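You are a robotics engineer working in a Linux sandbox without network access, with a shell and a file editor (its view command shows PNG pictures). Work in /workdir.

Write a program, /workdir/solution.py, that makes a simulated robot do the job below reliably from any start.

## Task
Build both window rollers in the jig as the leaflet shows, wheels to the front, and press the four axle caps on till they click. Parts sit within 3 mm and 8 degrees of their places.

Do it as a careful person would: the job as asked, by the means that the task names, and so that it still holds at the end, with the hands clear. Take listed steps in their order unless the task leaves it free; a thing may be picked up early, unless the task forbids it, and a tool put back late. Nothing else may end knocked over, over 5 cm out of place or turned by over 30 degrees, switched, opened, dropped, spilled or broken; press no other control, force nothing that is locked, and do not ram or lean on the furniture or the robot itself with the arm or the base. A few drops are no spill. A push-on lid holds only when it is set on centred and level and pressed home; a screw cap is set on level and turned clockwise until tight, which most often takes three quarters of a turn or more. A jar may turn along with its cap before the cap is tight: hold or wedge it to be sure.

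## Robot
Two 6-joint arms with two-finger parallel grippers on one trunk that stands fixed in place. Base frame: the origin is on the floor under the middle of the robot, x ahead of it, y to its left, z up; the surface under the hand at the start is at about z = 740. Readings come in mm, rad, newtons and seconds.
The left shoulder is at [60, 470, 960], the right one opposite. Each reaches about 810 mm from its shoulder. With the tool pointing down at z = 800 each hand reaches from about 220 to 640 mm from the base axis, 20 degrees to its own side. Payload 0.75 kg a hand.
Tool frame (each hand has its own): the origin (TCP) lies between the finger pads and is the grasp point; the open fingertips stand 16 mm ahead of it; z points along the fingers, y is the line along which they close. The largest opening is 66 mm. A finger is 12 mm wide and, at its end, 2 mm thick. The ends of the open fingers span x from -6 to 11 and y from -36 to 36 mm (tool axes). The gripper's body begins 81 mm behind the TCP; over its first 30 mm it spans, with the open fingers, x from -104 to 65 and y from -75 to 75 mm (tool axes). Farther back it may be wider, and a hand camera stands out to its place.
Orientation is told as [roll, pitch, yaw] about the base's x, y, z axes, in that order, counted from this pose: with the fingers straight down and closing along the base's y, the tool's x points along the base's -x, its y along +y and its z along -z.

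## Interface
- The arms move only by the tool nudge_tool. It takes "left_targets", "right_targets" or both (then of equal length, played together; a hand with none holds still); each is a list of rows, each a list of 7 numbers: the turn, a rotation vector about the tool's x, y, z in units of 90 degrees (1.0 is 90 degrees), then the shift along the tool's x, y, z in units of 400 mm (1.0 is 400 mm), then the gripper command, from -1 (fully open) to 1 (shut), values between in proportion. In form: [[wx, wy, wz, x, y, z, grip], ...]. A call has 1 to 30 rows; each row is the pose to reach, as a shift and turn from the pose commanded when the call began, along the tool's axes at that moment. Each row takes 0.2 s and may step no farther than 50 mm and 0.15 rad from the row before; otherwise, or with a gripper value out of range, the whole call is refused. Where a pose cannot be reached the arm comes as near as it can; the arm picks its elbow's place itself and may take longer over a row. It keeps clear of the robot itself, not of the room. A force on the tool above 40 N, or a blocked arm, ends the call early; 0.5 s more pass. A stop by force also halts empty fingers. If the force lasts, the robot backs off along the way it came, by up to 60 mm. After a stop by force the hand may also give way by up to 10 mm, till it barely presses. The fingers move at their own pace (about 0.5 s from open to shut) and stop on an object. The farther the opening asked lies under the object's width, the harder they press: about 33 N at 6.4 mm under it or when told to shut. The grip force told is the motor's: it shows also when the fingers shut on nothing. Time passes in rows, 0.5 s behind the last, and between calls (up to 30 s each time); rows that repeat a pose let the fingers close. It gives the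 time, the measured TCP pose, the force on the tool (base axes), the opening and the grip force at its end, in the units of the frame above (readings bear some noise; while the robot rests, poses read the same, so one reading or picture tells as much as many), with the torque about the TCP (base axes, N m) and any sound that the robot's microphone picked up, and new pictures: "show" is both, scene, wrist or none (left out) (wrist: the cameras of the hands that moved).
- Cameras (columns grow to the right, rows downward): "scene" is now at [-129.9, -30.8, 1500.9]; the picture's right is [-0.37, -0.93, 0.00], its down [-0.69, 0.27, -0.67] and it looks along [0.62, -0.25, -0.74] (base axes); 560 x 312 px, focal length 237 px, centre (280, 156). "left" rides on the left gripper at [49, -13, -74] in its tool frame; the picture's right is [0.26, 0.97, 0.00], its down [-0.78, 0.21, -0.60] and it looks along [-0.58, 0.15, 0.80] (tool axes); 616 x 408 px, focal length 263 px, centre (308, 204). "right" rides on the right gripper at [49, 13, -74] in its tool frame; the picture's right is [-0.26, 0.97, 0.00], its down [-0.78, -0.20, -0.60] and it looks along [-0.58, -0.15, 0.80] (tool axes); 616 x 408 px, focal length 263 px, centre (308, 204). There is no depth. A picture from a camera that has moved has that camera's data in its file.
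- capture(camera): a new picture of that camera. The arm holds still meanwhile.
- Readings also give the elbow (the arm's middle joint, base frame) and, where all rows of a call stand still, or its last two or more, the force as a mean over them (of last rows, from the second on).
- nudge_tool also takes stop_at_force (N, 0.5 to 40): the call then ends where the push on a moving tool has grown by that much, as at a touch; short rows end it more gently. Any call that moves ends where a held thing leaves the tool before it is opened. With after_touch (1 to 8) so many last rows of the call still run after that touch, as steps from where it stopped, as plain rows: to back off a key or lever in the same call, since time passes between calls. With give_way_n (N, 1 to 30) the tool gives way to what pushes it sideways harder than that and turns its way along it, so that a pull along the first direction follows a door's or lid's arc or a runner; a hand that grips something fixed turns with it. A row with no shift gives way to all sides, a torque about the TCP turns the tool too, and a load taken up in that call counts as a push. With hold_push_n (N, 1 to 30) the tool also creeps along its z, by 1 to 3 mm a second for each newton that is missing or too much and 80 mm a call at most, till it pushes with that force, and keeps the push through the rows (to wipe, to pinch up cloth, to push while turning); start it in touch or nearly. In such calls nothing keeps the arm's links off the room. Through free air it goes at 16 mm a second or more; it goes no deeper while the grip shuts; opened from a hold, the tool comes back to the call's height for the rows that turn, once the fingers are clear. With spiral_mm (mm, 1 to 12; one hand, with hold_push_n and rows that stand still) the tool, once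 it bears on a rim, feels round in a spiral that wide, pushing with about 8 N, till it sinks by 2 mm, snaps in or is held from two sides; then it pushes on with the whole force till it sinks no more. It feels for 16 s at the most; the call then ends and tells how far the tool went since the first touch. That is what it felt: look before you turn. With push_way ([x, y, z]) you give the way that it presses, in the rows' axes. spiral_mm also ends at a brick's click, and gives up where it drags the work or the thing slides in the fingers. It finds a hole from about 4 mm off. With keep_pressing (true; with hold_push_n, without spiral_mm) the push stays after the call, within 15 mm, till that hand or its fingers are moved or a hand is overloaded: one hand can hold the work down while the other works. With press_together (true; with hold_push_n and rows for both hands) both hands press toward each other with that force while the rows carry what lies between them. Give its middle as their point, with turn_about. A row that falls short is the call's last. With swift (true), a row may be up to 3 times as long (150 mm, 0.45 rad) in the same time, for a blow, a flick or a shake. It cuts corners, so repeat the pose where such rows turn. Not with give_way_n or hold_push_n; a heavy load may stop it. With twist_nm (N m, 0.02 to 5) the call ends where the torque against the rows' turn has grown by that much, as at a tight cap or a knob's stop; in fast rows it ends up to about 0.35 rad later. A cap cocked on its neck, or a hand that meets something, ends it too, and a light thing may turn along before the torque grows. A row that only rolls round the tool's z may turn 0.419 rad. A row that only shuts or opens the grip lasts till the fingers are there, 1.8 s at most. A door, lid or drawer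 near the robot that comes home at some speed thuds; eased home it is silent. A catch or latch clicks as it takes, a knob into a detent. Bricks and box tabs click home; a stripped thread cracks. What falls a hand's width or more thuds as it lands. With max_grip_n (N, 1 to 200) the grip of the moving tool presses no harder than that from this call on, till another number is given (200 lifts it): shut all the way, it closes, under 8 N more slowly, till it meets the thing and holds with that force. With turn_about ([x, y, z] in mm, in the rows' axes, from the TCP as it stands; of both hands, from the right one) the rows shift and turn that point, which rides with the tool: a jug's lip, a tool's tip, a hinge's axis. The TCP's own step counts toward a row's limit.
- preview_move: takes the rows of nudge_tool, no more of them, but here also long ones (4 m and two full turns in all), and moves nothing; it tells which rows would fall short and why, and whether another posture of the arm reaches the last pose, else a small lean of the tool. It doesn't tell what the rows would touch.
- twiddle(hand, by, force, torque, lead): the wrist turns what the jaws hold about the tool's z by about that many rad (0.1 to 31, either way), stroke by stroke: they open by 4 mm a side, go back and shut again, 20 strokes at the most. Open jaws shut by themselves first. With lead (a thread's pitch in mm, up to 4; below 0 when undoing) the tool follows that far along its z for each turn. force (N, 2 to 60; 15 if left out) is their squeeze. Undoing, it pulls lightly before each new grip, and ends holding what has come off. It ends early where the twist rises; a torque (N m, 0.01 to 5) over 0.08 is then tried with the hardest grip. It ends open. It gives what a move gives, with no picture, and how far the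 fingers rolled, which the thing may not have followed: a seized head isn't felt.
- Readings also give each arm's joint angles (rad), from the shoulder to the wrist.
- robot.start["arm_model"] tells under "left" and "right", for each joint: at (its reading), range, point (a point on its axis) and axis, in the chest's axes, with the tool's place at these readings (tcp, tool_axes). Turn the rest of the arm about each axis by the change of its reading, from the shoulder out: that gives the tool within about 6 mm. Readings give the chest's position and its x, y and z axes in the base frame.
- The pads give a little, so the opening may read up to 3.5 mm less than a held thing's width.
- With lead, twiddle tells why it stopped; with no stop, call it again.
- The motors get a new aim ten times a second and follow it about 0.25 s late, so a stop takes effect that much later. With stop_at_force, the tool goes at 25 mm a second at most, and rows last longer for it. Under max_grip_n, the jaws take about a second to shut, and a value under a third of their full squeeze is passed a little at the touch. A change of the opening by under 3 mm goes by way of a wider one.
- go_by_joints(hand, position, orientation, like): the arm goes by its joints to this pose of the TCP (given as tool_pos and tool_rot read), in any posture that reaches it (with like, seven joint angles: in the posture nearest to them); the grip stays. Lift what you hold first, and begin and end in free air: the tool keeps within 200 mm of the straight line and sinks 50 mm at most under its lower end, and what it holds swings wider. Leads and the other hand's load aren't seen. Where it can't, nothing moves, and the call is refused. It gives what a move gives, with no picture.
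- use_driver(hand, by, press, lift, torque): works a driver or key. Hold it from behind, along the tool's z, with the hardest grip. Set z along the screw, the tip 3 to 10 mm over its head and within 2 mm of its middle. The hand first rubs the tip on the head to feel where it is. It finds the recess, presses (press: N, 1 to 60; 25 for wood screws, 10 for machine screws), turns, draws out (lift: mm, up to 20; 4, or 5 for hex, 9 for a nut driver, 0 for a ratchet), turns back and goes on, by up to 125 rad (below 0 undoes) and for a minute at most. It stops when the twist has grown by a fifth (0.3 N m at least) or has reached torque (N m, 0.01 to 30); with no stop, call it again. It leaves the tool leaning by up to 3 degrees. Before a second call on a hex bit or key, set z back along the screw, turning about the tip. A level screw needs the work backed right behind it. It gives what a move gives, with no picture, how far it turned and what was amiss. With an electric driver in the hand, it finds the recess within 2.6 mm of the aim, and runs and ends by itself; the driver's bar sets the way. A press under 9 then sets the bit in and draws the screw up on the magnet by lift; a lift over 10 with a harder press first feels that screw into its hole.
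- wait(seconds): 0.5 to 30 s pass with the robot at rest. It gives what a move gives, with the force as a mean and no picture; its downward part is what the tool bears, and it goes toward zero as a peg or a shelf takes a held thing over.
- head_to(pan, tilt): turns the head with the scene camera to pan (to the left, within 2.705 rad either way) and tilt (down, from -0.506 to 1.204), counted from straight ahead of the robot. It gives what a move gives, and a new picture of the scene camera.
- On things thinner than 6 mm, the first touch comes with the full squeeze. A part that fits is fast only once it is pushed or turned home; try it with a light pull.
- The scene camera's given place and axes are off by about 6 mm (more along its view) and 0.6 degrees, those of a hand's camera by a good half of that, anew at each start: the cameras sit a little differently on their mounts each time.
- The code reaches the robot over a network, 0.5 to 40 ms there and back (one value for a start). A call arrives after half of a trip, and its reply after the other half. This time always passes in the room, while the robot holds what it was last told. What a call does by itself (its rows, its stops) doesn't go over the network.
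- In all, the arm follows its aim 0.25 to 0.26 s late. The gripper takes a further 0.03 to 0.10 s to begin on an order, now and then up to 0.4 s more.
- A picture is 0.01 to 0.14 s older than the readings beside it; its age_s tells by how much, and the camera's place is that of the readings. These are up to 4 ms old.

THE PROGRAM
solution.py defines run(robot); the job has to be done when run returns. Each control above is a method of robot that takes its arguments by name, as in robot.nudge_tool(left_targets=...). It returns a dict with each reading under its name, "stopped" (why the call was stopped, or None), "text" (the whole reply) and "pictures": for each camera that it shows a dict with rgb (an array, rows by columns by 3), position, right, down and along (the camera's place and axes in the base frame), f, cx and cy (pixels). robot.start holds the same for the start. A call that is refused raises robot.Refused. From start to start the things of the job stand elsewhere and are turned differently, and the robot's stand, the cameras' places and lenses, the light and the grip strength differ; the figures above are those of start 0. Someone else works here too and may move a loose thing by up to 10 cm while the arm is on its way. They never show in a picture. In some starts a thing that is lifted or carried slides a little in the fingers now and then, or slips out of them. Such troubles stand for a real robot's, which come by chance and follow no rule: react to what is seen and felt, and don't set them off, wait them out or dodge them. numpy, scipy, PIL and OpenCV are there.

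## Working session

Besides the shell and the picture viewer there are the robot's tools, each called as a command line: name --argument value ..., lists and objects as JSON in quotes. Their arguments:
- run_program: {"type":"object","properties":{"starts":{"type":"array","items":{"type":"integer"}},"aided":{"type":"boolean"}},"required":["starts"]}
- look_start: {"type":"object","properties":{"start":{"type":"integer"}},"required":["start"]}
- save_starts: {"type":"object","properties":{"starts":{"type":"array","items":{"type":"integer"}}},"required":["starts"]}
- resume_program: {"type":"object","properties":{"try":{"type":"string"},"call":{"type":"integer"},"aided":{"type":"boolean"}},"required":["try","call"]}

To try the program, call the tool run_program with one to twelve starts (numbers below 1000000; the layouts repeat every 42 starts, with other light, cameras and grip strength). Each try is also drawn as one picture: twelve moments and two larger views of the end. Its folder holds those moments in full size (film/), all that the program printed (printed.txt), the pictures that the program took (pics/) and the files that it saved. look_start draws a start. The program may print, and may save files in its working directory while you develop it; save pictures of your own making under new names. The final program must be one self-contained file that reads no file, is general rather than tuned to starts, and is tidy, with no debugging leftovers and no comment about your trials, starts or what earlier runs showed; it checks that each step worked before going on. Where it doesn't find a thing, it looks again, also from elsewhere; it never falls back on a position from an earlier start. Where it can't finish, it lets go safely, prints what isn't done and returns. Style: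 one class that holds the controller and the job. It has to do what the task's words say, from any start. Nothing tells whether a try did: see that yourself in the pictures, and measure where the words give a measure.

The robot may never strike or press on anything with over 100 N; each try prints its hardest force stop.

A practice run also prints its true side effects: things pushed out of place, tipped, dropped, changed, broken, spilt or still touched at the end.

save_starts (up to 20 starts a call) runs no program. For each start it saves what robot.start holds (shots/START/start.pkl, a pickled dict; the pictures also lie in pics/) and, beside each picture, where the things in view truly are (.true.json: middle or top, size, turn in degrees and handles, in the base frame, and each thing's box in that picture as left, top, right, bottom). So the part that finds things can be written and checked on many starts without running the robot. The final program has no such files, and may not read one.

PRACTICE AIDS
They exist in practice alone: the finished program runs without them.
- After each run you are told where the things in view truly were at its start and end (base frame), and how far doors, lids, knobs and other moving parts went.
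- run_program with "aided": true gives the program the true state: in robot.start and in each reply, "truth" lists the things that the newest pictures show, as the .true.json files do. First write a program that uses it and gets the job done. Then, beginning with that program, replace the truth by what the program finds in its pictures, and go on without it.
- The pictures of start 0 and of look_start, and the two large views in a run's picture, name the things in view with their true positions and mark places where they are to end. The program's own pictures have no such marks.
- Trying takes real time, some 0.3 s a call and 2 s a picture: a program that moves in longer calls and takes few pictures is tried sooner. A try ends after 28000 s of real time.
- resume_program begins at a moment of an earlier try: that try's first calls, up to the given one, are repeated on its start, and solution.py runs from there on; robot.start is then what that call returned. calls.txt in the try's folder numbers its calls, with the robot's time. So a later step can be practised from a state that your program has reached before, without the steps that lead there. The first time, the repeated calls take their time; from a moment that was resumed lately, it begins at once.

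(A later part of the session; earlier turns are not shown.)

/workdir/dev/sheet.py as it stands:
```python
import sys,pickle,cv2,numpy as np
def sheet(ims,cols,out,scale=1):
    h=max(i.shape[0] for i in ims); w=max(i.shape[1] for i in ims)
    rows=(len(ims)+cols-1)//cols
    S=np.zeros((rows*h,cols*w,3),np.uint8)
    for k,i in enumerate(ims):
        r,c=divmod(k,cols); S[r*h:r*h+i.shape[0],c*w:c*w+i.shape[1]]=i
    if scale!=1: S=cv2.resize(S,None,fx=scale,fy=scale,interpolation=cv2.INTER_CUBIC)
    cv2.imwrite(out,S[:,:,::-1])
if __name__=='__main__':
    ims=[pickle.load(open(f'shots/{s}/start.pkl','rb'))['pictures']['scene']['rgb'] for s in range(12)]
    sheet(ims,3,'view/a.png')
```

run_program --starts '[0]' --aided true

```text
start 0: the program ran to its end; ended at 17 s after 12 calls; force stops 0; side effects: none; picture: runs/005_start0/film.png
truly, at the start (base frame, mm): roller housing middle [560.0, 159.0, 753.0], turned -117.0 degrees; red spacer middle [480.0, 243.0, 745.0], turned -6.0 degrees; gold cover plate middle [599.0, -188.0, 749.0], turned 179.0 degrees; nylon wheel middle [475.0, 175.0, 745.0], turned 117.0 degrees; nylon wheel middle [462.0, 102.0, 745.0], turned 110.0 degrees; roller housing middle [416.0, -158.0, 753.0], turned -168.0 degrees; red spacer middle [457.0, -83.0, 745.0], turned 147.0 degrees; gold cover plate middle [537.0, -284.0, 749.0], turned 76.0 degrees; nylon wheel middle [398.0, 170.0, 745.0], turned 69.0 degrees; nylon wheel middle [402.0, -26.0, 745.0], turned 38.0 degrees; black axle cap middle [451.0, -223.0, 746.0], turned 100.0 degrees; black axle cap middle [453.0, -262.0, 746.0], turned 66.0 degrees; black axle cap middle [482.0, -217.0, 746.0], turned 78.0 degrees; black axle cap middle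 [398.0, -213.0, 746.0], turned -55.0 degrees; clear filter housing middle [540.0, 304.0, 802.0], turned 90.0 degrees; swan neck spout middle [400.0, 377.0, 810.0], turned -90.0 degrees
truly, at the end (base frame, mm): roller housing middle [560.0, 159.0, 753.0], turned -117.0 degrees; red spacer middle [480.0, 243.0, 745.0], turned -6.0 degrees; gold cover plate middle [599.0, -188.0, 749.0], turned 179.0 degrees; nylon wheel middle [475.0, 175.0, 745.0], turned 117.0 degrees; nylon wheel middle [462.0, 102.0, 745.0], turned 110.0 degrees; roller housing middle [416.0, -158.0, 753.0], turned -168.0 degrees; red spacer middle [457.0, -83.0, 745.0], turned 147.0 degrees; gold cover plate middle [537.0, -284.0, 749.0], turned 76.0 degrees; nylon wheel middle [398.0, 170.0, 745.0], turned 69.0 degrees; nylon wheel middle [402.0, -26.0, 745.0], turned 38.0 degrees; black axle cap middle [451.0, -223.0, 746.0], turned 100.0 degrees; black axle cap middle [453.0, -262.0, 746.0], turned 66.0 degrees; black axle cap middle [482.0, -217.0, 746.0], turned 78.0 degrees; roller leaflet middle [757.0, -54.0, 883.0], turned -90.0 degrees; swan neck spout middle [400.0, 377.0, 810.0], turned -90.0 degrees; clear filter housing middle [488.0, 389.0, 802.0], turned 90.0 degrees
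81, 0.883, 0.0, 0.536, -0.002, 1.728, 0.805]
right_elbow: [245.8, -275.1, 1104.1]
right joints allow a turn about the tool's z of: [2.094, -3.84]
chest position: [-0.2, -0.1, 960.1]
chest axes: [[1.0, 0.0, 0.0], [0.0, 1.0, 0.0], [0.0, 0.0, 1.0]]
head pan, tilt: [-0.38, 0.833]
dict_keys(['stopped', 'text', 'clock', 'left_tool_pos', 'left_tool_rot', 'left_contact_force', 'left_torque', 'left_grip_width', 'left_gripper_force', 'left_joint angles', 'left_elbow', 'right_tool_pos', 'right_tool_rot', 'right_contact_force', 'right_torque', 'right_grip_width', 'right_gripper_force', 'right_joint angles', 'right_elbow', "right joints allow a turn about the tool's z of", 'chest position', 'chest axes', 'head pan, tilt', 'truth', 'pictures'])
right cmd [520. -60. 860.] err [-40.9  -2.7  47.8] [-0.69  0.52 -0.17] F [-1.7, -1.0, 0.6] w 66.0 t 5.0 None
right cmd [520. -60. 860.] err [-39.9  -1.8  51.2] [ -0.25 -22.92  -0.07] F [-2.6, -3.4, 0.0] w 66.0 t 5.7 None
right cmd [580. -60. 900.] err [-59.6  -0.6  58.4] [ -0.79 -21.72  -0.06] F [6.4, 7.4, 0.5] w 66.0 t 7.5 None
right cmd [ 580. -130.  900.] err [-60.2   0.3  58.8] [ -0.79 -21.72  -0.06] F [5.4, 5.9, -1.2] w 66.0 t 8.7 None
right cmd [580.  30. 900.] err [-64.5 -18.4  68.3] [ -0.47 -22.63   0.35] F [-3.0, -5.5, -0.3] w 66.0 t 10.4 None
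right cmd [580. -60. 960.] err [-81.6 -17.   55.6] [ -0.48 -22.12  -0.36] F [4.6, 7.3, 0.7] w 0.0 t 11.8 None
right cmd [600. -60. 860.] err [-49.7 -21.5  78. ] [ -0.38 -22.12  -0.3 ] F [-4.8, -4.8, 0.1] w 0.0 t 13.2 None
right cmd [540. -60. 830.] err [-31.9 -18.1  62.7] [  0.19 -23.2    0.15] F [-4.3, -4.1, -0.8] w 0.0 t 14.3 None
right cmd [540. -60. 830.] err [-30.9 -19.8  62.3] [ 1.100e-01 -2.464e+01 -2.000e-02] F [-4.0, -4.1, -0.3] w 0.0 t 15.7 None
clock: 17.0
left_tool_pos: [350.5, 331.1, 1047.8]
left_tool_rot: [-0.004, 0.005, 0.005]
left_contact_force: [2.0, -1.2, -0.4]
left_torque: [0.0, -0.05, 0.02]
left_grip_width: 66.0
left_gripper_force: 0.0
left_joint angles: [0.442, -0.12, 0.0, 1.749, 0.007, 1.517, 0.447]
left_elbow: [81.2, 460.0, 1265.1]
right_tool_pos: [508.1, -80.8, 888.8]
right_tool_rot: [-0.007, -0.019, 0.002]
right_contact_force: [-3.5, -2.7, 0.7]
right_torque: [0.04, -0.13, 0.0]
right_grip_width: 0.0
right_gripper_force: 23.6
right_joint angles: [0.721, 1.114, 0.0, 0.29, -0.017, 1.728, 0.717]
right_elbow: [282.0, -275.1, 1039.0]
chest position: [-0.2, -0.1, 960.1]
chest axes: [[1.0, 0.0, 0.0], [0.0, 1.0, 0.0], [0.0, 0.0, 1.0]]
head pan, tilt: [-0.051, 0.798]
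```

```bash
cd /workdir; ls -R runs/005_start0; cat runs/005_start0/calls.txt | cut -c1-300; cut -c1-400 runs/005_start0/printed.txt | head -30
```

```text
runs/005_start0:
calls.txt
film
film.png
log.pkl
pics
printed.txt
solution.py

runs/005_start0/film:
00_0s.png
01_0s.png
02_4s.png
03_4s.png
04_10s.png
05_10s.png
06_16s.png
07_16s.png
08_17s.png
09_17s.png
10_17s.png
11_17s.png

runs/005_start0/pics:
000_left.json
000_left.png
000_right.json
000_right.png
000_scene.json
000_scene.png
002_right.json
002_right.png
002_scene.json
002_scene.png
003_right.json
003_right.png
004_right.json
004_right.png
005_right.json
005_right.png
006_right.json
006_right.png
007_right.json
007_right.png
009_right.json
009_right.png
010_right.json
010_right.png
011_right.json
011_right.png
012_right.json
012_right.png
014_scene.json
014_scene.png
1 2.0 s nudge_tool
2 4.0 s nudge_tool
3 5.0 s nudge_tool
4 5.7 s nudge_tool
5 7.5 s nudge_tool
6 8.7 s nudge_tool
7 10.4 s nudge_tool
8 11.8 s nudge_tool
9 13.2 s nudge_tool
10 14.3 s nudge_tool
11 15.7 s nudge_tool
12 17.0 s head_to
[{'name': 'roller housing', 'centre': [560.0, 159.0, 753.0], 'size': [112.0, 30.0, 26.0], 'yaw': -117.0, 'tilt': 0, 'foot_top_z': [740.0, 766.0]}, {'name': 'red spacer', 'centre': [480.0, 243.0, 745.0], 'size': [25.0, 21.0, 10.0], 'yaw': -6.0, 'tilt': 0, 'foot_top_z': [740.0, 750.0]}, {'name': 'gold cover plate', 'centre': [599.0, -188.0, 749.0], 'size': [112.0, 30.0, 18.0], 'yaw': 179.0, 'tilt': 
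left cmd [ 350.  330. 1050.] err [ 2.4  0.4 -2.5] [-0.23  0.11  0.29] F [5.1, -2.3, 0.6] w 66.0 t 2.0 None
right cmd [450. -60. 950.] err [-0.3 -0.9  0.2] [-0.29  0.11  0.29] F [-6.4, -7.0, -1.6] w 66.0 t 4.0 None
clock: 4.0
left_tool_pos: [351.5, 330.5, 1047.6]
left_tool_rot: [-0.004, 0.005, 0.005]
left_contact_force: [4.0, -1.7, 0.0]
left_torque: [0.01, -0.17, 0.02]
left_grip_width: 66.0
left_gripper_force: 0.0
left_joint angles: [0.442, -0.117, 0.0, 1.745, 0.005, 1.515, 0.447]
left_elbow: [82.0, 459.9, 1264.8]
right_tool_pos: [449.7, -60.9, 950.2]
right_tool_rot: [-0.005, 0.002, 0.005]
right_contact_force: [-6.4, -7.0, -1.6]
right_torque: [0.09, -0.04, 0.03]
right_grip_width: 66.0
right_gripper_force: 0.0
right_joint angles: [0.81, 0.883, 0.0, 0.536, -0.002, 1.728, 0.805]
right_elbow: [245.8, -275.1, 1104.1]
right joints allow a turn about the tool's z of: [2.094, -3.84]
chest position: [-0.2, -0.1, 960.1]
chest axes: [[1.0, 0.0, 0.0], [0.0, 1.0, 0.0], [0.0, 0.0, 1.0]]
head pan, tilt: [-0.38, 0.833]
dict_keys(['stopped', 'text', 'clock', 'left_tool_pos', 'left_tool_rot', 'left_contact_force', 'left_torque', 'left_grip_width', 'left_gripper_force', 'left_joint angles', 'left_elbow', 'right_tool_pos', 'right_tool_rot', 'right_contact_force', 'right_torque', 'right_grip_width', 'right_gripper_force', 'right_joint angles', 'right_elbow', "right joints allow a turn about the tool's z of", 'chest p
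right cmd [520. -60. 860.] err [-40.9  -2.7  47.8] [-0.69  0.52 -0.17] F [-1.7, -1.0, 0.6] w 66.0 t 5.0 None
right cmd [520. -60. 860.] err [-39.9  -1.8  51.2] [ -0.25 -22.92  -0.07] F [-2.6, -3.4, 0.0] w 66.0 t 5.7 None
right cmd [580. -60. 900.] err [-59.6  -0.6  58.4] [ -0.79 -21.72  -0.06] F [6.4, 7.4, 0.5] w 66.0 t 7.5 None
right cmd [ 580. -130.  900.] err [-60.2   0.3  58.8] [ -0.79 -21.72  -0.06] F [5.4, 5.9, -1.2] w 66.0 t 8.7 None
right cmd [580.  30. 900.] err [-64.5 -18.4  68.3] [ -0.47 -22.63   0.35] F [-3.0, -5.5, -0.3] w 66.0 t 10.4 None
```

View /workdir/runs/005_start0/film.png

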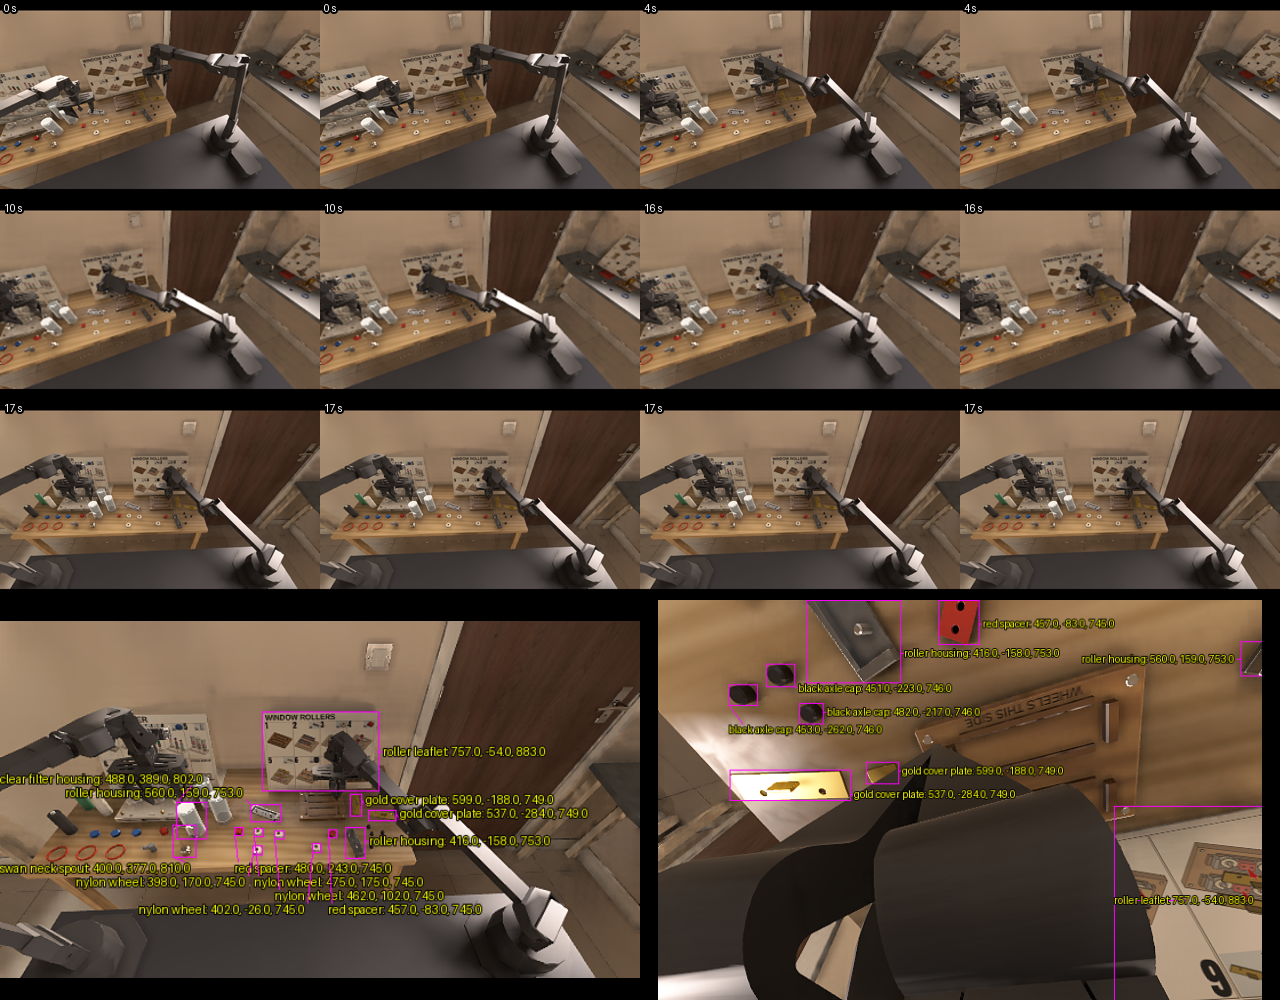

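```bash
cd /workdir; python3 -c "
import pickle,sys
sys.path.insert(0,'dev')
from sheet import sheet
L=pickle.load(open('runs/005_start0/log.pkl','rb'))
for i in (3,4,5): print([l for l in L[i][2]['text'].split('\n') if not l.startswith('left')]); print()
print([t for t in L[-1][2]['truth'] if 'leaf' in t['name'] or 'jig' in t['name']])
print(set(t['name'] for l in L for t in l[2]['truth']))
ims=[l[2]['pictures']['right']['rgb'][::-1,::-1] for l in L[2:] if 'right' in l[2]['pictures']]
sheet(ims[:9],3,'view/a.png')
"
```

```text
['clock: 5.0', 'right_tool_pos: [479.1, -62.7, 907.8]', 'right_tool_rot: [-0.012, 0.009, -0.003]', 'right_contact_force: [-1.7, -1.0, 0.6]', 'right_torque: [-0.07, 0.1, -0.07]', 'right_grip_width: 66.0', 'right_gripper_force: 0.1', 'right_joint angles: [0.771, 1.105, 0.0, 0.244, -0.002, 1.808, 0.773]', 'right_elbow: [271.0, -264.1, 1042.2]', 'right hand out of reach, approached as far as the arm can: row 2 (row 2: the arm is stretched; short by 8.0 mm and 0.0 rad)', "right joints allow a turn about the tool's z of: [2.269, -3.84]", 'chest position: [-0.2, -0.1, 960.1]', 'chest axes: [[1.0, 0.0, 0.0], [0.0, 1.0, 0.0], [0.0, 0.0, 1.0]]', 'head pan, tilt: [-0.38, 0.833]']

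['clock: 5.7', 'right_tool_pos: [480.1, -61.8, 911.2]', 'right_tool_rot: [-0.004, 0.0, -0.002]', 'right_contact_force: [-2.6, -3.4, 0.0]', 'right_torque: [0.09, -0.06, 0.0]', 'right_grip_width: 66.0', 'right_gripper_force: 0.1', 'right_joint angles: [0.771, 1.096, 0.0, 0.25, -0.002, 1.799, 0.773]', 'right_elbow: [271.1, -265.1, 1044.0]', 'right hand out of reach, approached as far as the arm can: row 1 (row 1: the arm is stretched; short by 1.0 mm and 0.087 rad)', "right joints allow a turn about the tool's z of: [2.269, -3.84]", 'chest position: [-0.2, -0.1, 960.1]', 'chest axes: [[1.0, 0.0, 0.0], [0.0, 1.0, 0.0], [0.0, 0.0, 1.0]]', 'head pan, tilt: [-0.38, 0.833]']

['clock: 7.5', 'right_tool_pos: [520.4, -60.6, 958.4]', 'right_tool_rot: [-0.017, -0.679, 0.007]', 'right_contact_force: [6.4, 7.4, 0.5]', 'right_torque: [-0.03, 0.05, -0.05]', 'right_grip_width: 66.0', 'right_gripper_force: 0.1', 'right_joint angles: [0.888, 0.675, 0.0, 1.04, -0.606, 1.054, 1.091]', 'right_elbow: [208.1, -288.0, 1157.1]', "right joints allow a turn about the tool's z of: [1.92, -4.014]", 'chest position: [-0.2, -0.1, 960.1]', 'chest axes: [[1.0, 0.0, 0.0], [0.0, 1.0, 0.0], [0.0, 0.0, 1.0]]', 'head pan, tilt: [-0.38, 0.833]']

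[{'name': 'roller leaflet', 'centre': [757.0, -54.0, 883.0], 'size': [420.0, 145.0, 287.0], 'yaw': -90.0, 'tilt': 0, 'foot_top_z': [740.0, 1027.0]}]
{'swan neck spout', 'grey inlet elbow', 'clear filter housing', 'roller housing', 'roller leaflet', 'gold cover plate', 'nylon wheel', 'red spacer', 'black axle cap'}
```

View /workdir/view/a.png

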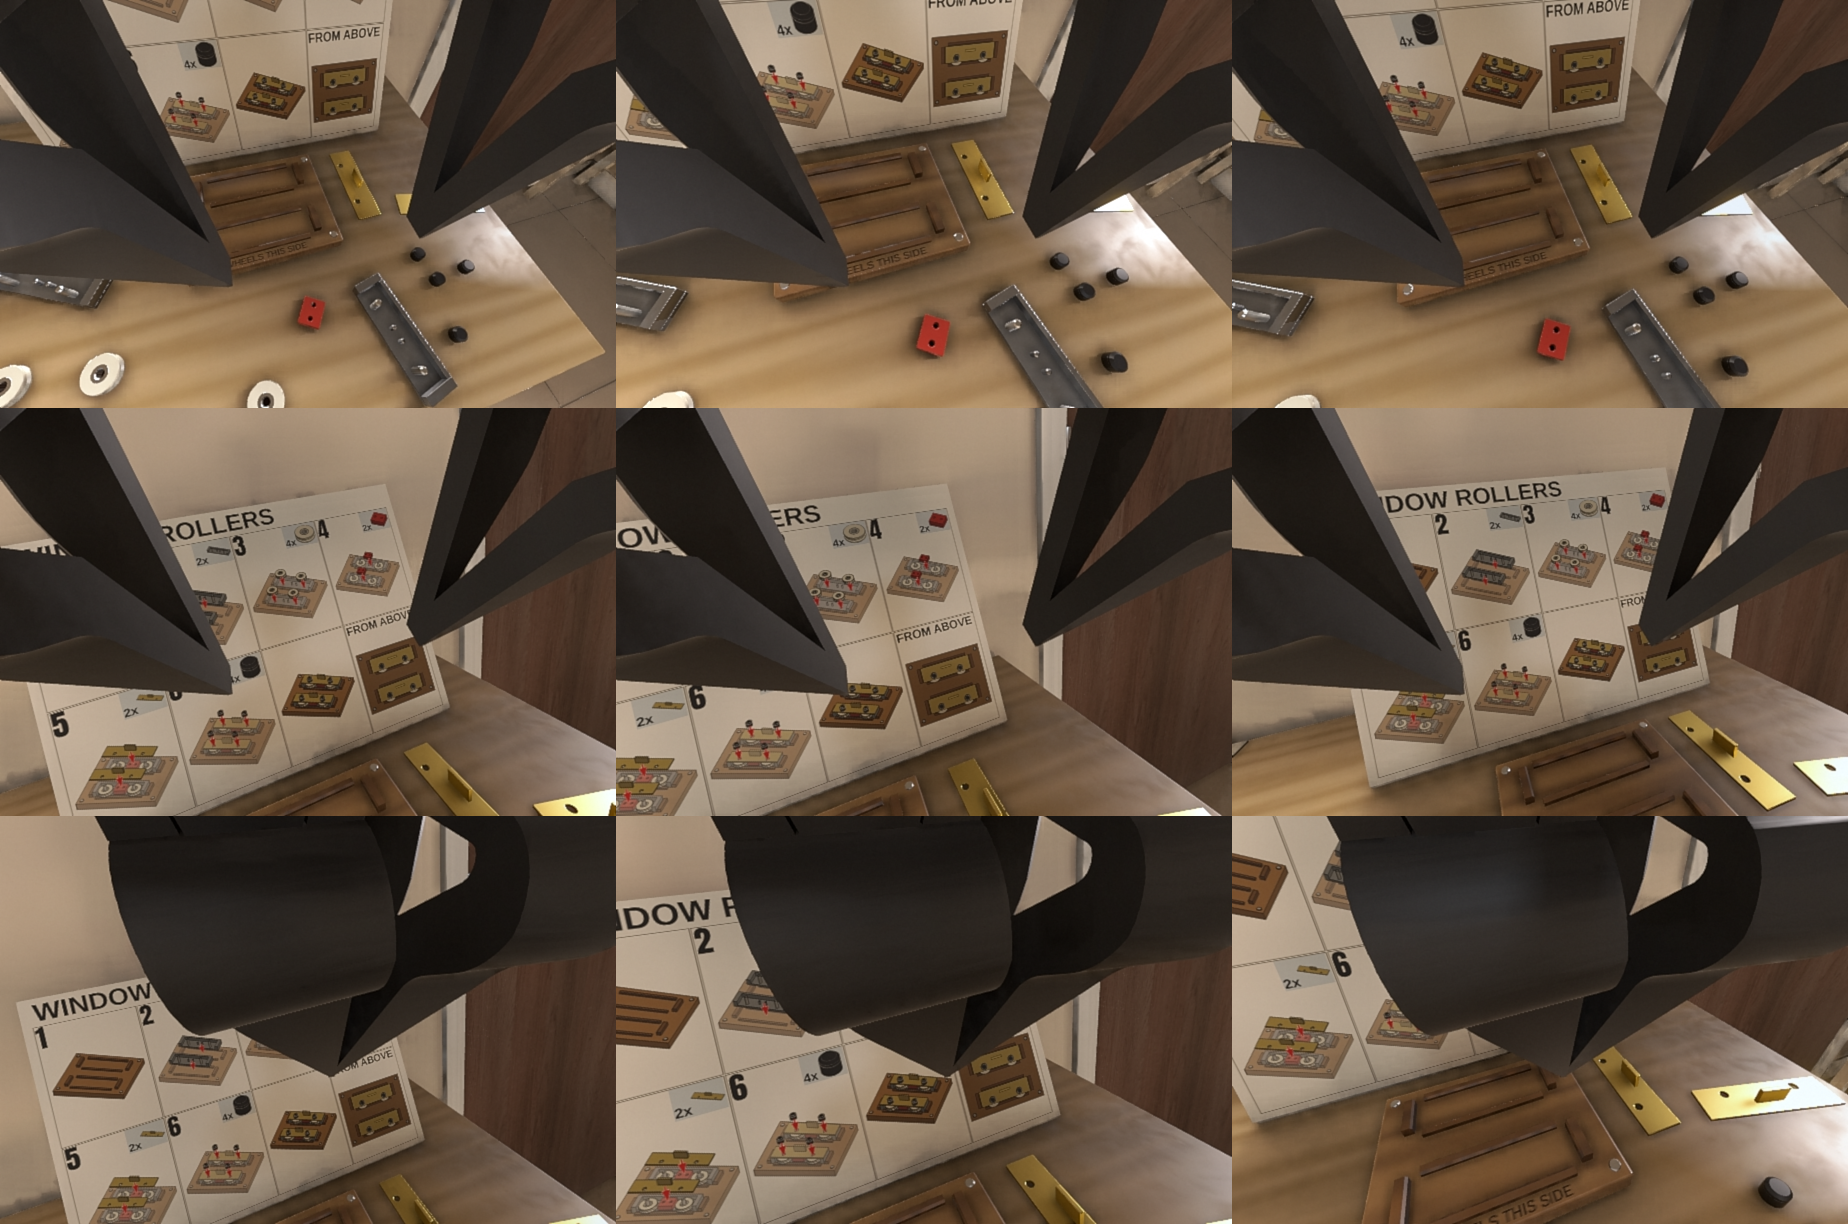

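```bash
cd /workdir; cat > dev/ortho.py <<'E'
import numpy as np, cv2
def ortho(p,x0,x1,y0,y1,z=740,res=1.0):
    xs=np.arange(x1,x0,-res); ys=np.arange(y1,y0,-res)
    X,Y=np.meshgrid(xs,ys,indexing='ij')
    d=np.stack([X,Y,np.full_like(X,z)],-1)-p['position']
    a=d@p['along']; a=np.maximum(a,1e-3)
    u=p['cx']+p['f']*(d@p['right'])/a-0.5; v=p['cy']+p['f']*(d@p['down'])/a-0.5
    return cv2.remap(p['rgb'],u.astype(np.float32),v.astype(np.float32),cv2.INTER_CUBIC)
E
cat > dev/t1.py <<'E'
import pickle,sys,json,cv2,numpy as np
from ortho import ortho
from sheet import sheet
ims=[]
for s in range(int(sys.argv[1]),int(sys.argv[2])):
    d=pickle.load(open(f'shots/{s}/start.pkl','rb'))
    im=ortho(d['pictures']['scene'],200,760,-420,520,res=2.).copy()
    for x in range(200,760,100): cv2.line(im,(0,int((760-x)/2)),(8,int((760-x)/2)),(0,255,0)); cv2.putText(im,str(x),(8,int((760-x)/2)+4),0,0.3,(0,255,0))
    cv2.line(im,(260,0),(260,280),(0,255,0))
    cv2.putText(im,str(s),(400,20),0,0.6,(255,255,0),2)
    T={}
    for c in ('scene','left','right'):
        for t in json.load(open(f'shots/{s}/pics/000_{c}.true.json'))['things']: T[(t['name'],tuple(t['centre']))]=t
    for (n,c),t in T.items():
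        col={'roller housing':(0,255,255),'red spacer':(255,0,0),'gold cover plate':(255,255,0),'nylon wheel':(255,0,255),'black axle cap':(0,0,255)}.get(n)
        if col: cv2.polylines(im,[cv2.boxPoints((((520-c[1])/2,(760-c[0])/2),(t['size'][0]/2+2,t['size'][1]/2+2),90-t['yaw'])).astype(np.int32)],True,col)
    for y in (470,-470): cv2.circle(im,(int((520-y)/2),int((760-60)/2)),300,(255,255,255))
    ims.append(im)
sheet(ims,4,'view/a.png')
E
cd /workdir; PYTHONPATH=dev python3 dev/t1.py 0 20
```

```text
Traceback (most recent call last):
  File "/workdir/dev/t1.py", line 1, in <module>
    import pickle,sys,json,cv2,numpy as np
ModuleNotFoundError: No module named 'cv2'
```

View /workdir/view/a.png

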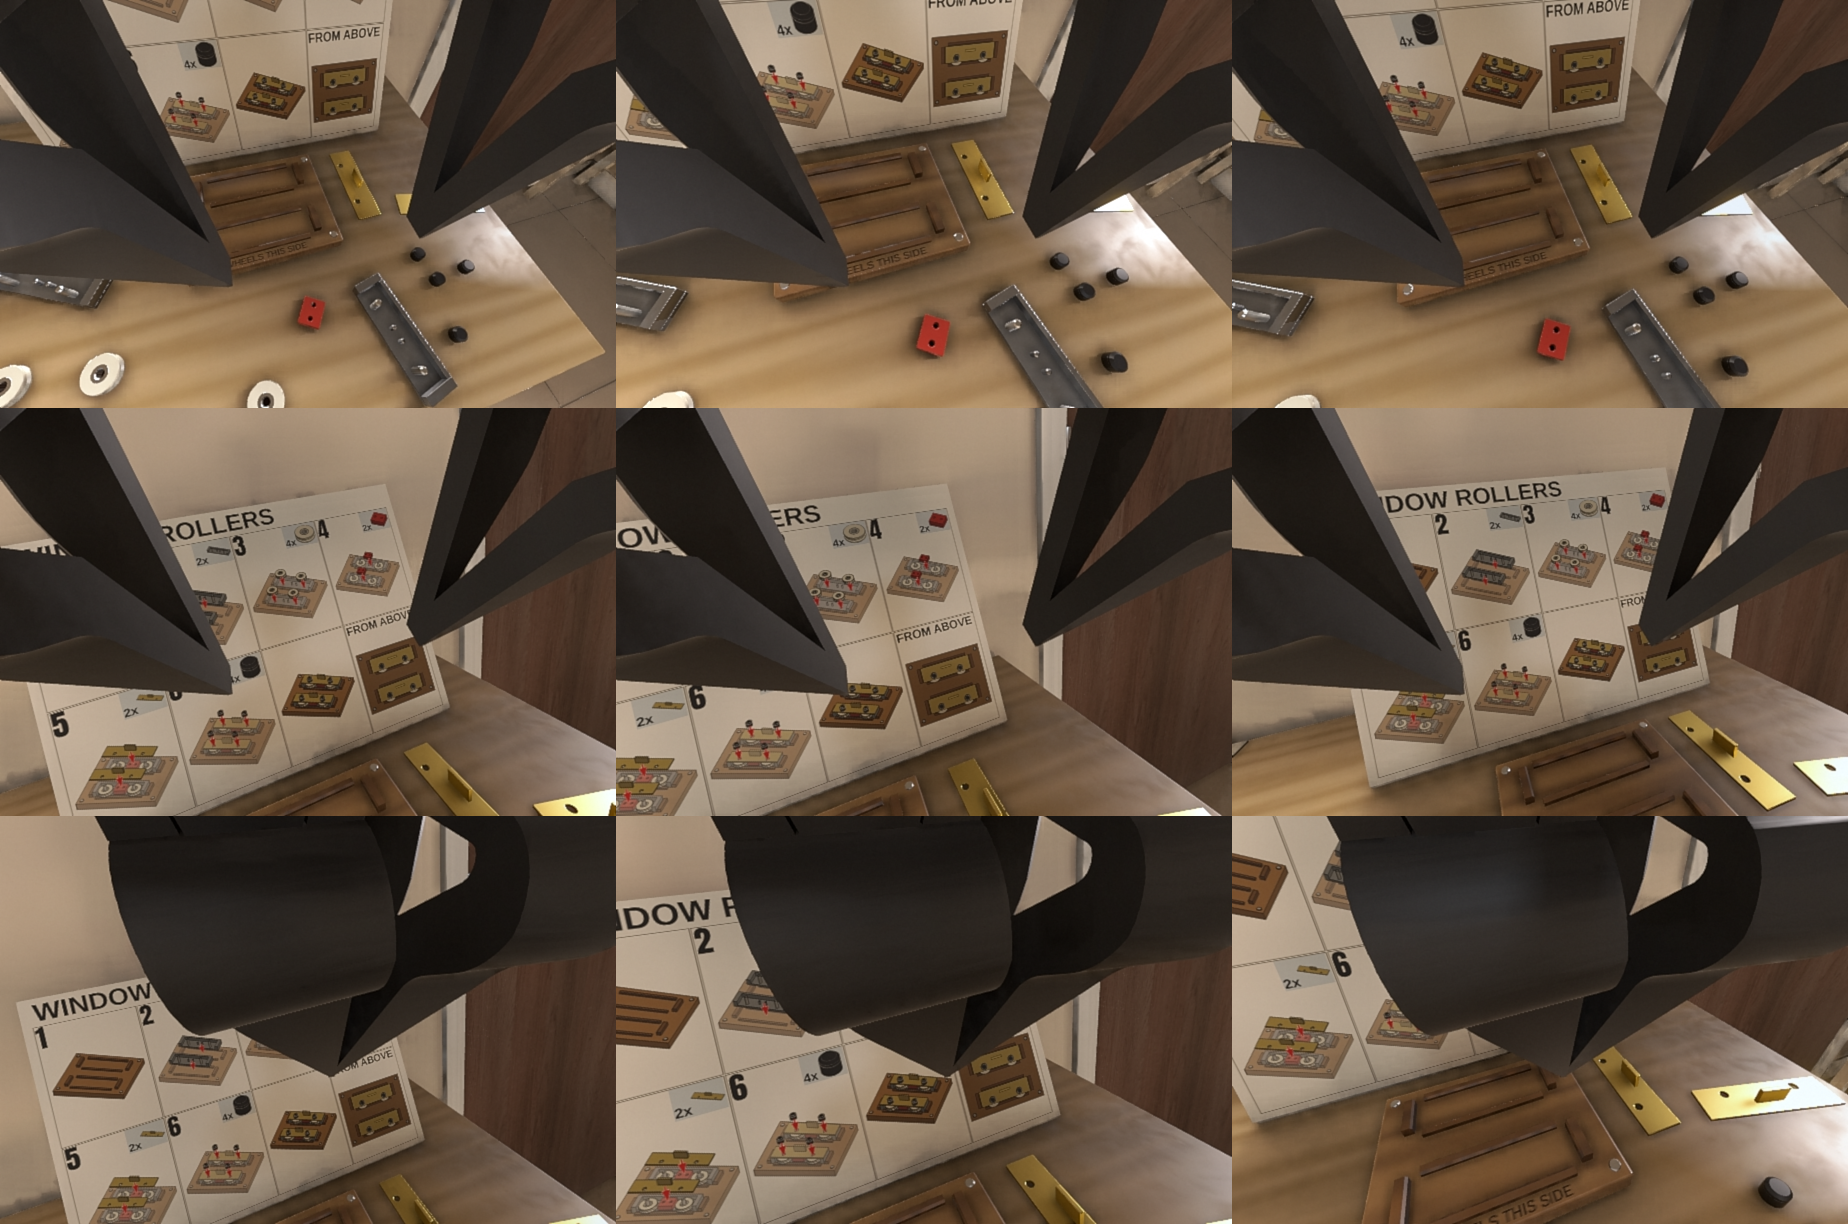

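```bash
cd /workdir; python3 dev/t1.py 0 20
```

```text
(no output)
```

View /workdir/view/a.png

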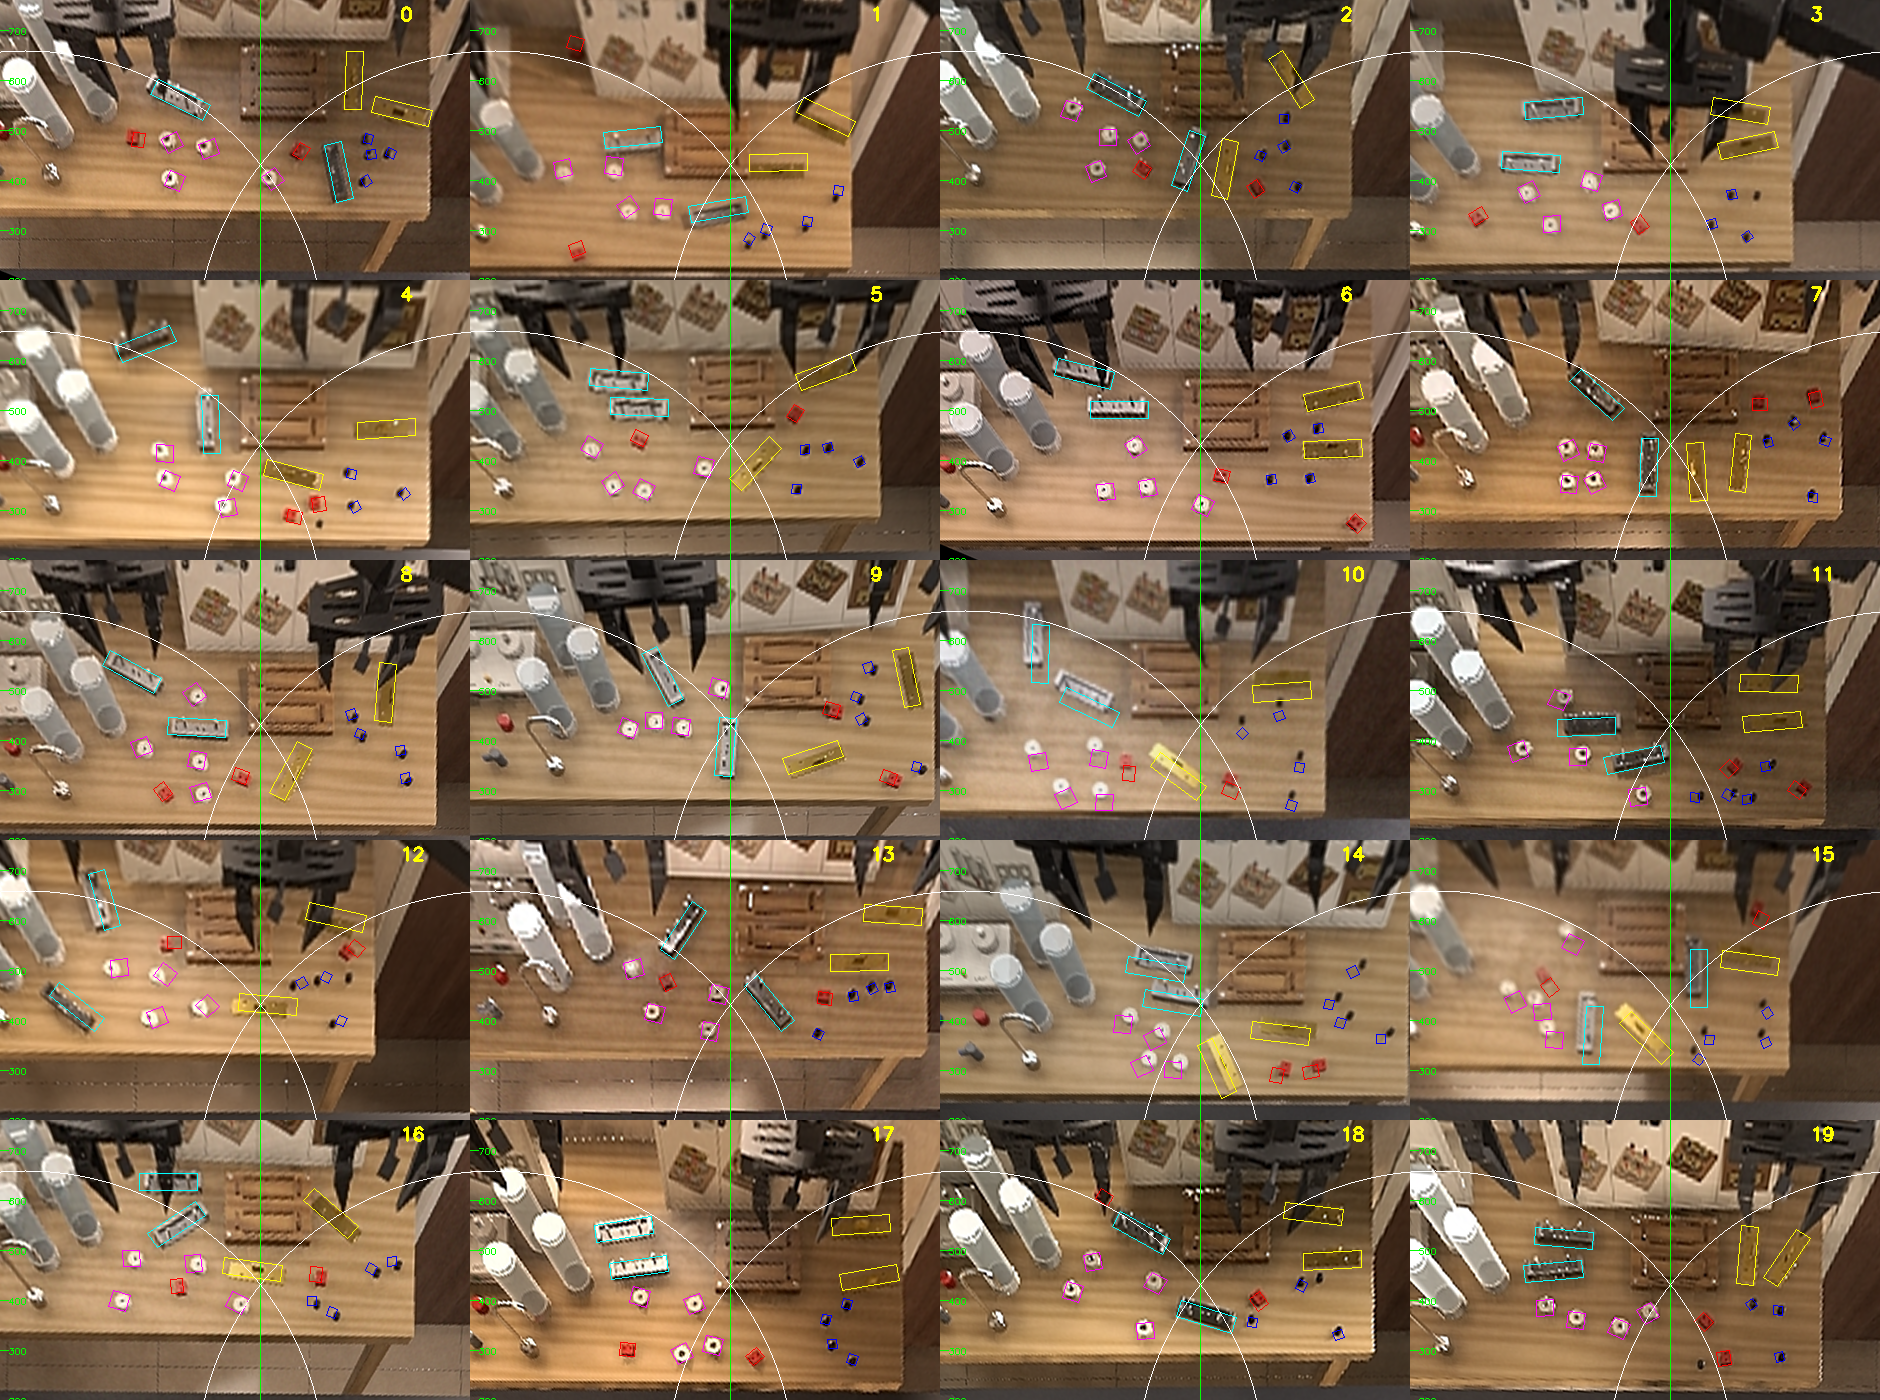

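```bash
cd /workdir; cat > dev/kin.py <<'E'
import numpy as np
from scipy.spatial.transform import Rotation as Rot
R0=np.diag([-1.,1,-1])
def rpy(r,p,y): return Rot.from_euler('xyz',[r,p,y]).as_matrix()@R0
def rv(v): return Rot.from_rotvec(v).as_matrix()
def lean(az,tilt,flip=True):
    """fingers lean toward azimuth az by tilt (deg); flip: camera on the upper side"""
    R=Rot.from_euler('yz',[-tilt,az],degrees=True).as_matrix()@R0
    return R@np.diag([-1.,-1,1]) if flip else R
class Kin:
    def __init__(s,m,chest):
        s.at=np.array(m['at']); s.P=np.array(m['point'])+chest; s.A=np.array(m['axis']); s.rng=np.array(m['range'])
        s.tcp=np.array(m['tcp'])+chest; s.R=Rot.from_matrix(np.array(m['tool_axes']).T).as_matrix()
        s.J=[0,1,3,4,5,6]
    def fk(s,q,jac=False):
        R=np.eye(3); t=np.zeros(3); P=[];A=[]
        for j in s.J:
            a=R@s.A[j]; a/=np.linalg.norm(a); p=R@s.P[j]+t; P.append(p);A.append(a)
            Q=rv(a*(q[j]-s.at[j])); R=Q@R; t=Q@(t-p)+p
        p=R@s.tcp+t; Rt=R@s.R
        if not jac: return p,Rt
        A=np.array(A);P=np.array(P)
        return p,Rt,np.vstack([np.cross(A,p-P).T,A.T]),P
    def ik(s,p,R,q0):
        q=np.array(q0,float)
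        for i in range(60):
            pc,Rc,J,_=s.fk(q,True); e=np.r_[p-pc,200*Rot.from_matrix(R@Rc.T).as_rotvec()]
            if np.linalg.norm(e)<0.02: return q,True
            J=J.copy();J[3:]*=200
            d=np.linalg.solve(J.T@J+25*np.eye(6),J.T@e); d*=min(1,0.4/np.abs(d).max())
            q[s.J]+=d; q[3]=max(q[3],0.23)
        return q,False
E
cat > dev/base1.py <<'E'
import pickle,time
class B:
    def __init__(s,robot):
        s.r=robot; s.last=robot.start; s.log=[('start',{},robot.start)]
        s.cmd={h:s.pose(h) for h in('left','right')}
        s.g={'left':-1,'right':-1}
        s.k={h:Kin(robot.start['arm_model'][h],np.array(robot.start['chest position'])) for h in s.g}
    def call(s,name,**k):
        o=getattr(s.r,name)(**k); s.log.append((name,k,o))
        if 'left_tool_pos' in o: s.last=o
        return o
    def pose(s,h): return np.array(s.last[h+'_tool_pos'],float),rpy(*s.last[h+'_tool_rot'])
    def q(s,h): return np.array(s.last[h+'_joint angles'])
    def rep(s,h,o):
        p,R=s.cmd[h]; pm,Rm=s.pose(h)
        extra=[l for l in o['text'].split('\n') if 'reach' in l or 'sound' in l or 'stop' in l]
        print(len(s.log)-1,h,'cmd',p.round(1),'err',(pm-p).round(1),np.degrees(Rot.from_matrix(Rm@R.T).as_rotvec()).round(2),'F',o[h+'_contact_force'],'w',o[h+'_grip_width'],'t',o['clock'],o['stopped'],s.q(h)[[0,1,3,4,5,6]].round(2),extra)
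    def move(s,h,p,R=None,g=None,step=30,rstep=0.13,hold=0,**k):
        p0,Ra=s.cmd[h]; p=np.array(p,float); R=Ra if R is None else R
        if g is not None: s.g[h]=g
        w=Rot.from_matrix(Ra.T@R).as_rotvec(); d=Ra.T@(p-p0)
        n=int(max(1,np.ceil(np.linalg.norm(d)/step),np.ceil(np.linalg.norm(w)/rstep)))
        rows=[[*(w*i/n/(np.pi/2)),*(d*i/n/400),s.g[h]] for i in list(range(1,n+1))+[n]*hold]
        rows=[[float(v) for v in r] for r in rows]
        o=s.call('nudge_tool',**{h+'_targets':rows},**k)
        s.cmd[h]=(p,R); s.rep(h,o)
        return o
    def joints(s,h,p,R,sign=None):
        q0=s.q(h); q0[4]=0
        if sign is not None: q0[6]=sign*2.5
        q,ok=s.k[h].ik(np.array(p,float),R,q0)
        print('ik',q.round(2),ok)
        o=s.call('go_by_joints',hand=h,position=[float(v) for v in p],orientation=[float(v) for v in Rot.from_matrix(R@R0).as_euler('xyz')],like=[float(v) for v in q])
        s.cmd[h]=(np.array(p,float),R); s.rep(h,o)
    def save(s): pickle.dump(s.log,open('log.pkl','wb'))
E
cat dev/kin.py dev/base1.py > solution.py; cat >> solution.py <<'E'
def run(robot):
  b=B(robot)
  try:
    b.move('left',[330,330,1050],rpy(0,0,0))
    h='right'
    b.joints(h,[480,-50,900],lean(0,36),-1)
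    def v(p,az,t,**k): b.move(h,p,lean(az,t),hold=2,show='wrist',**k)
    v([480,-50,900],0,36)
    v([480,-50,830],0,36)
    v([500,-50,810],10,36)
    v([520,-70,820],20,15)
    v([470,-90,820],-30,25)
    v([470,-10,810],25,30)
    v([420,-260,810],0,36)
    v([420,-260,800],-10,10)
    v([470,-260,800],-80,10)
    v([365,-180,800],0,36)
    v([365,-150,800],0,10)
    v([365,-44,800],0,36)
    v([365,-44,790],0,10)
    v([310,-6,790],0,30)
    v([330,-100,950],0,30)
    h='left'
    b.joints(h,[480,170,900],lean(0,36),1)
    v([490,162,830],0,30)
    v([490,162,800],0,30)
    v([510,162,800],0,5)
    v([500,170,810],-20,20)
    v([500,170,810],60,5)
    v([426,128,790],0,30)
    v([426,128,780],0,5)
    b.call('capture',camera='right')
    b.call('capture',camera='scene')
  finally: b.save()
E
```

```text
(no output)
```

run_program --starts '[6]' --aided true

```text
start 6: the program ran to its end; ended at 52 s after 27 calls; force stops 0; side effects: none; picture: runs/006_start6/film.png
truly, at the start (base frame, mm): roller housing middle [572.0, 231.0, 753.0], turned 76.0 degrees; red spacer middle [368.0, -44.0, 745.0], turned -103.0 degrees; gold cover plate middle [527.0, -267.0, 749.0], turned -77.0 degrees; nylon wheel middle [426.0, 128.0, 745.0], turned 124.0 degrees; nylon wheel middle [309.0, -6.0, 745.0], turned 65.0 degrees; roller housing middle [501.0, 162.0, 753.0], turned 90.0 degrees; red spacer middle [273.0, -313.0, 745.0], turned -133.0 degrees; gold cover plate middle [422.0, -266.0, 749.0], turned -89.0 degrees; nylon wheel middle [336.0, 188.0, 745.0], turned 95.0 degrees; nylon wheel middle [344.0, 104.0, 745.0], turned 101.0 degrees; black axle cap middle [463.0, -237.0, 746.0], turned 97.0 degrees; black axle cap middle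 [448.0, -178.0, 746.0], turned -153.0 degrees; black axle cap middle [361.0, -143.0, 746.0], turned 97.0 degrees; black axle cap middle [363.0, -221.0, 746.0], turned 103.0 degrees; clear filter housing middle [440.0, 304.0, 802.0], turned 90.0 degrees; clear filter housing middle [388.0, 389.0, 802.0], turned 90.0 degrees
truly, at the end (base frame, mm): roller housing middle [572.0, 231.0, 753.0], turned 76.0 degrees; red spacer middle [368.0, -44.0, 745.0], turned -103.0 degrees; nylon wheel middle [426.0, 128.0, 745.0], turned 124.0 degrees; nylon wheel middle [309.0, -6.0, 745.0], turned 65.0 degrees; roller housing middle [501.0, 162.0, 753.0], turned 90.0 degrees; red spacer middle [273.0, -313.0, 745.0], turned -133.0 degrees; gold cover plate middle [422.0, -266.0, 749.0], turned -89.0 degrees; nylon wheel middle [336.0, 188.0, 745.0], turned 95.0 degrees; nylon wheel middle [344.0, 104.0, 745.0], turned 101.0 degrees; black axle cap middle [463.0, -237.0, 746.0], turned 97.0 degrees; black axle cap middle [448.0, -178.0, 746.0], turned -153.0 degrees; black axle cap middle [361.0, -143.0, 746.0], turned 97.0 degrees; black axle cap middle [363.0, -221.0, 746.0], turned 103.0 degrees; clear filter housing middle [440.0, 304.0, 802.0], turned 90.0 degrees; clear filter housing middle [515.0, 372.0, 802.0], turned 90.0 degrees; clear filter housing middle [388.0, 389.0, 802.0], turned 90.0 degrees
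ne [ 0.59  0.43  1.94 -0.2   0.67 -2.23] []
11 right cmd [ 470. -260.  800.] err [-3.8 -1.8 -5. ] [-0.43  0.61  0.38] F [-4.2, -3.4, 1.4] w 66.0 t 22.8 None [ 0.55  0.64  1.56 -0.19  1.03 -1.1 ] []
12 right cmd [ 365. -180.  800.] err [ -1.9  -5.  -10.9] [-1.07  1.16 -0.67] F [2.3, 3.8, -3.8] w 66.0 t 26.1 None [ 0.99  0.44  2.12 -1.19  0.56 -1.11] []
13 right cmd [ 365. -150.  800.] err [-4.5 -2.8 -6. ] [-0.68  0.37 -0.03] F [-2.4, -3.5, 0.3] w 66.0 t 27.9 None [ 0.87  0.5   1.82 -0.2   0.74 -2.12] []
14 right cmd [365. -44. 800.] err [-2.5 -3.1 -5.3] [-0.89  0.99  0.15] F [-1.8, -4.8, 3.1] w 66.0 t 29.6 None [ 1.16  0.69  1.59 -0.84  0.79 -1.41] []
15 right cmd [365. -44. 790.] err [-3.1 -3.8 -7. ] [-0.68  0.49 -0.21] F [-3.3, -4.7, 1.2] w 66.0 t 31.3 None [ 1.01  0.75  1.38 -0.18  0.94 -2.03] []
16 right cmd [310.  -6. 790.] err [ 12.4 -12.9  -9.8] [-1.08  4.61 -0.24] F [3.0, 3.6, 2.2] w 66.0 t 32.5 None [ 1.2   0.74  1.47 -0.56  0.86 -1.58] ["right hand out of reach, approached as far as the arm can: row 3 (row 3: the arm would meet the robot's body; short by 12.0 mm and 0.07 rad)"]
17 right cmd [ 330. -100.  950.] err [ 20.8  -6.4 -18.1] [-1.2   4.67  0.11] F [2.8, 5.7, -1.1] w 66.0 t 34.8 None [ 1.06  0.3   1.68 -0.47  1.01 -1.87] []
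ik [ 0.78  0.39  0.    1.72 -0.71  0.69  4.4 ] True
18 left cmd [480. 170. 900.] err [-2.1  3.  -6.5] [ 0.65  0.59 -0.02] F [-2.6, 2.3, 0.4] w 66.0 t 38.3 None [ 0.78  0.39  1.73  2.43 -0.68  1.26] []
19 left cmd [490. 162. 830.] err [-5.4  4.5 -6.9] [1.05 0.89 0.1 ] F [-3.4, 2.4, 0.6] w 66.0 t 39.8 None [ 0.75  0.57  1.66  2.52 -0.63  1.21] []
20 left cmd [490. 162. 800.] err [-4.   2.9 -6.7] [0.8  0.78 0.25] F [-2.1, 2.3, 1.9] w 66.0 t 41.0 None [ 0.75  0.63  1.66  2.46 -0.58  1.28] []
21 left cmd [510. 162. 800.] err [-2.9  3.7 -8.1] [ 2.11 -0.22 -0.3 ] F [-5.9, 3.9, 0.5] w 66.0 t 42.7 None [ 0.63  0.82  1.2   3.05 -1.07  0.66] []
22 left cmd [500. 170. 810.] err [ -5.5   4.  -18.3] [1.39 1.94 0.54] F [6.0, -3.6, -2.6] w 66.0 t 44.4 None [ 0.64  0.65  1.57  2.97 -0.64  0.41] []
23 left cmd [500. 170. 810.] err [-4.2  1.7 -7.4] [ 0.63  0.89 -0.23] F [-2.2, 2.0, 1.2] w 66.0 t 47.6 None [ 0.63  0.81  1.17  3.05 -1.18  1.71] []
24 left cmd [426. 128. 790.] err [ -3.7   5.  -15.7] [ 1.51  1.4  -0.11] F [3.4, -4.5, -3.3] w 66.0 t 50.3 None [ 0.91  0.63  1.74  2.37 -0.6   1.51] []
25 left cmd [426. 128. 780.] err [-3.5  3.3 -7.5] [1.08 0.19 0.  ] F [-3.6, 3.5, 1.6] w 66.0 t 52.1 None [ 0.78  0.72  1.47  3.05 -0.9   0.84] []
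```

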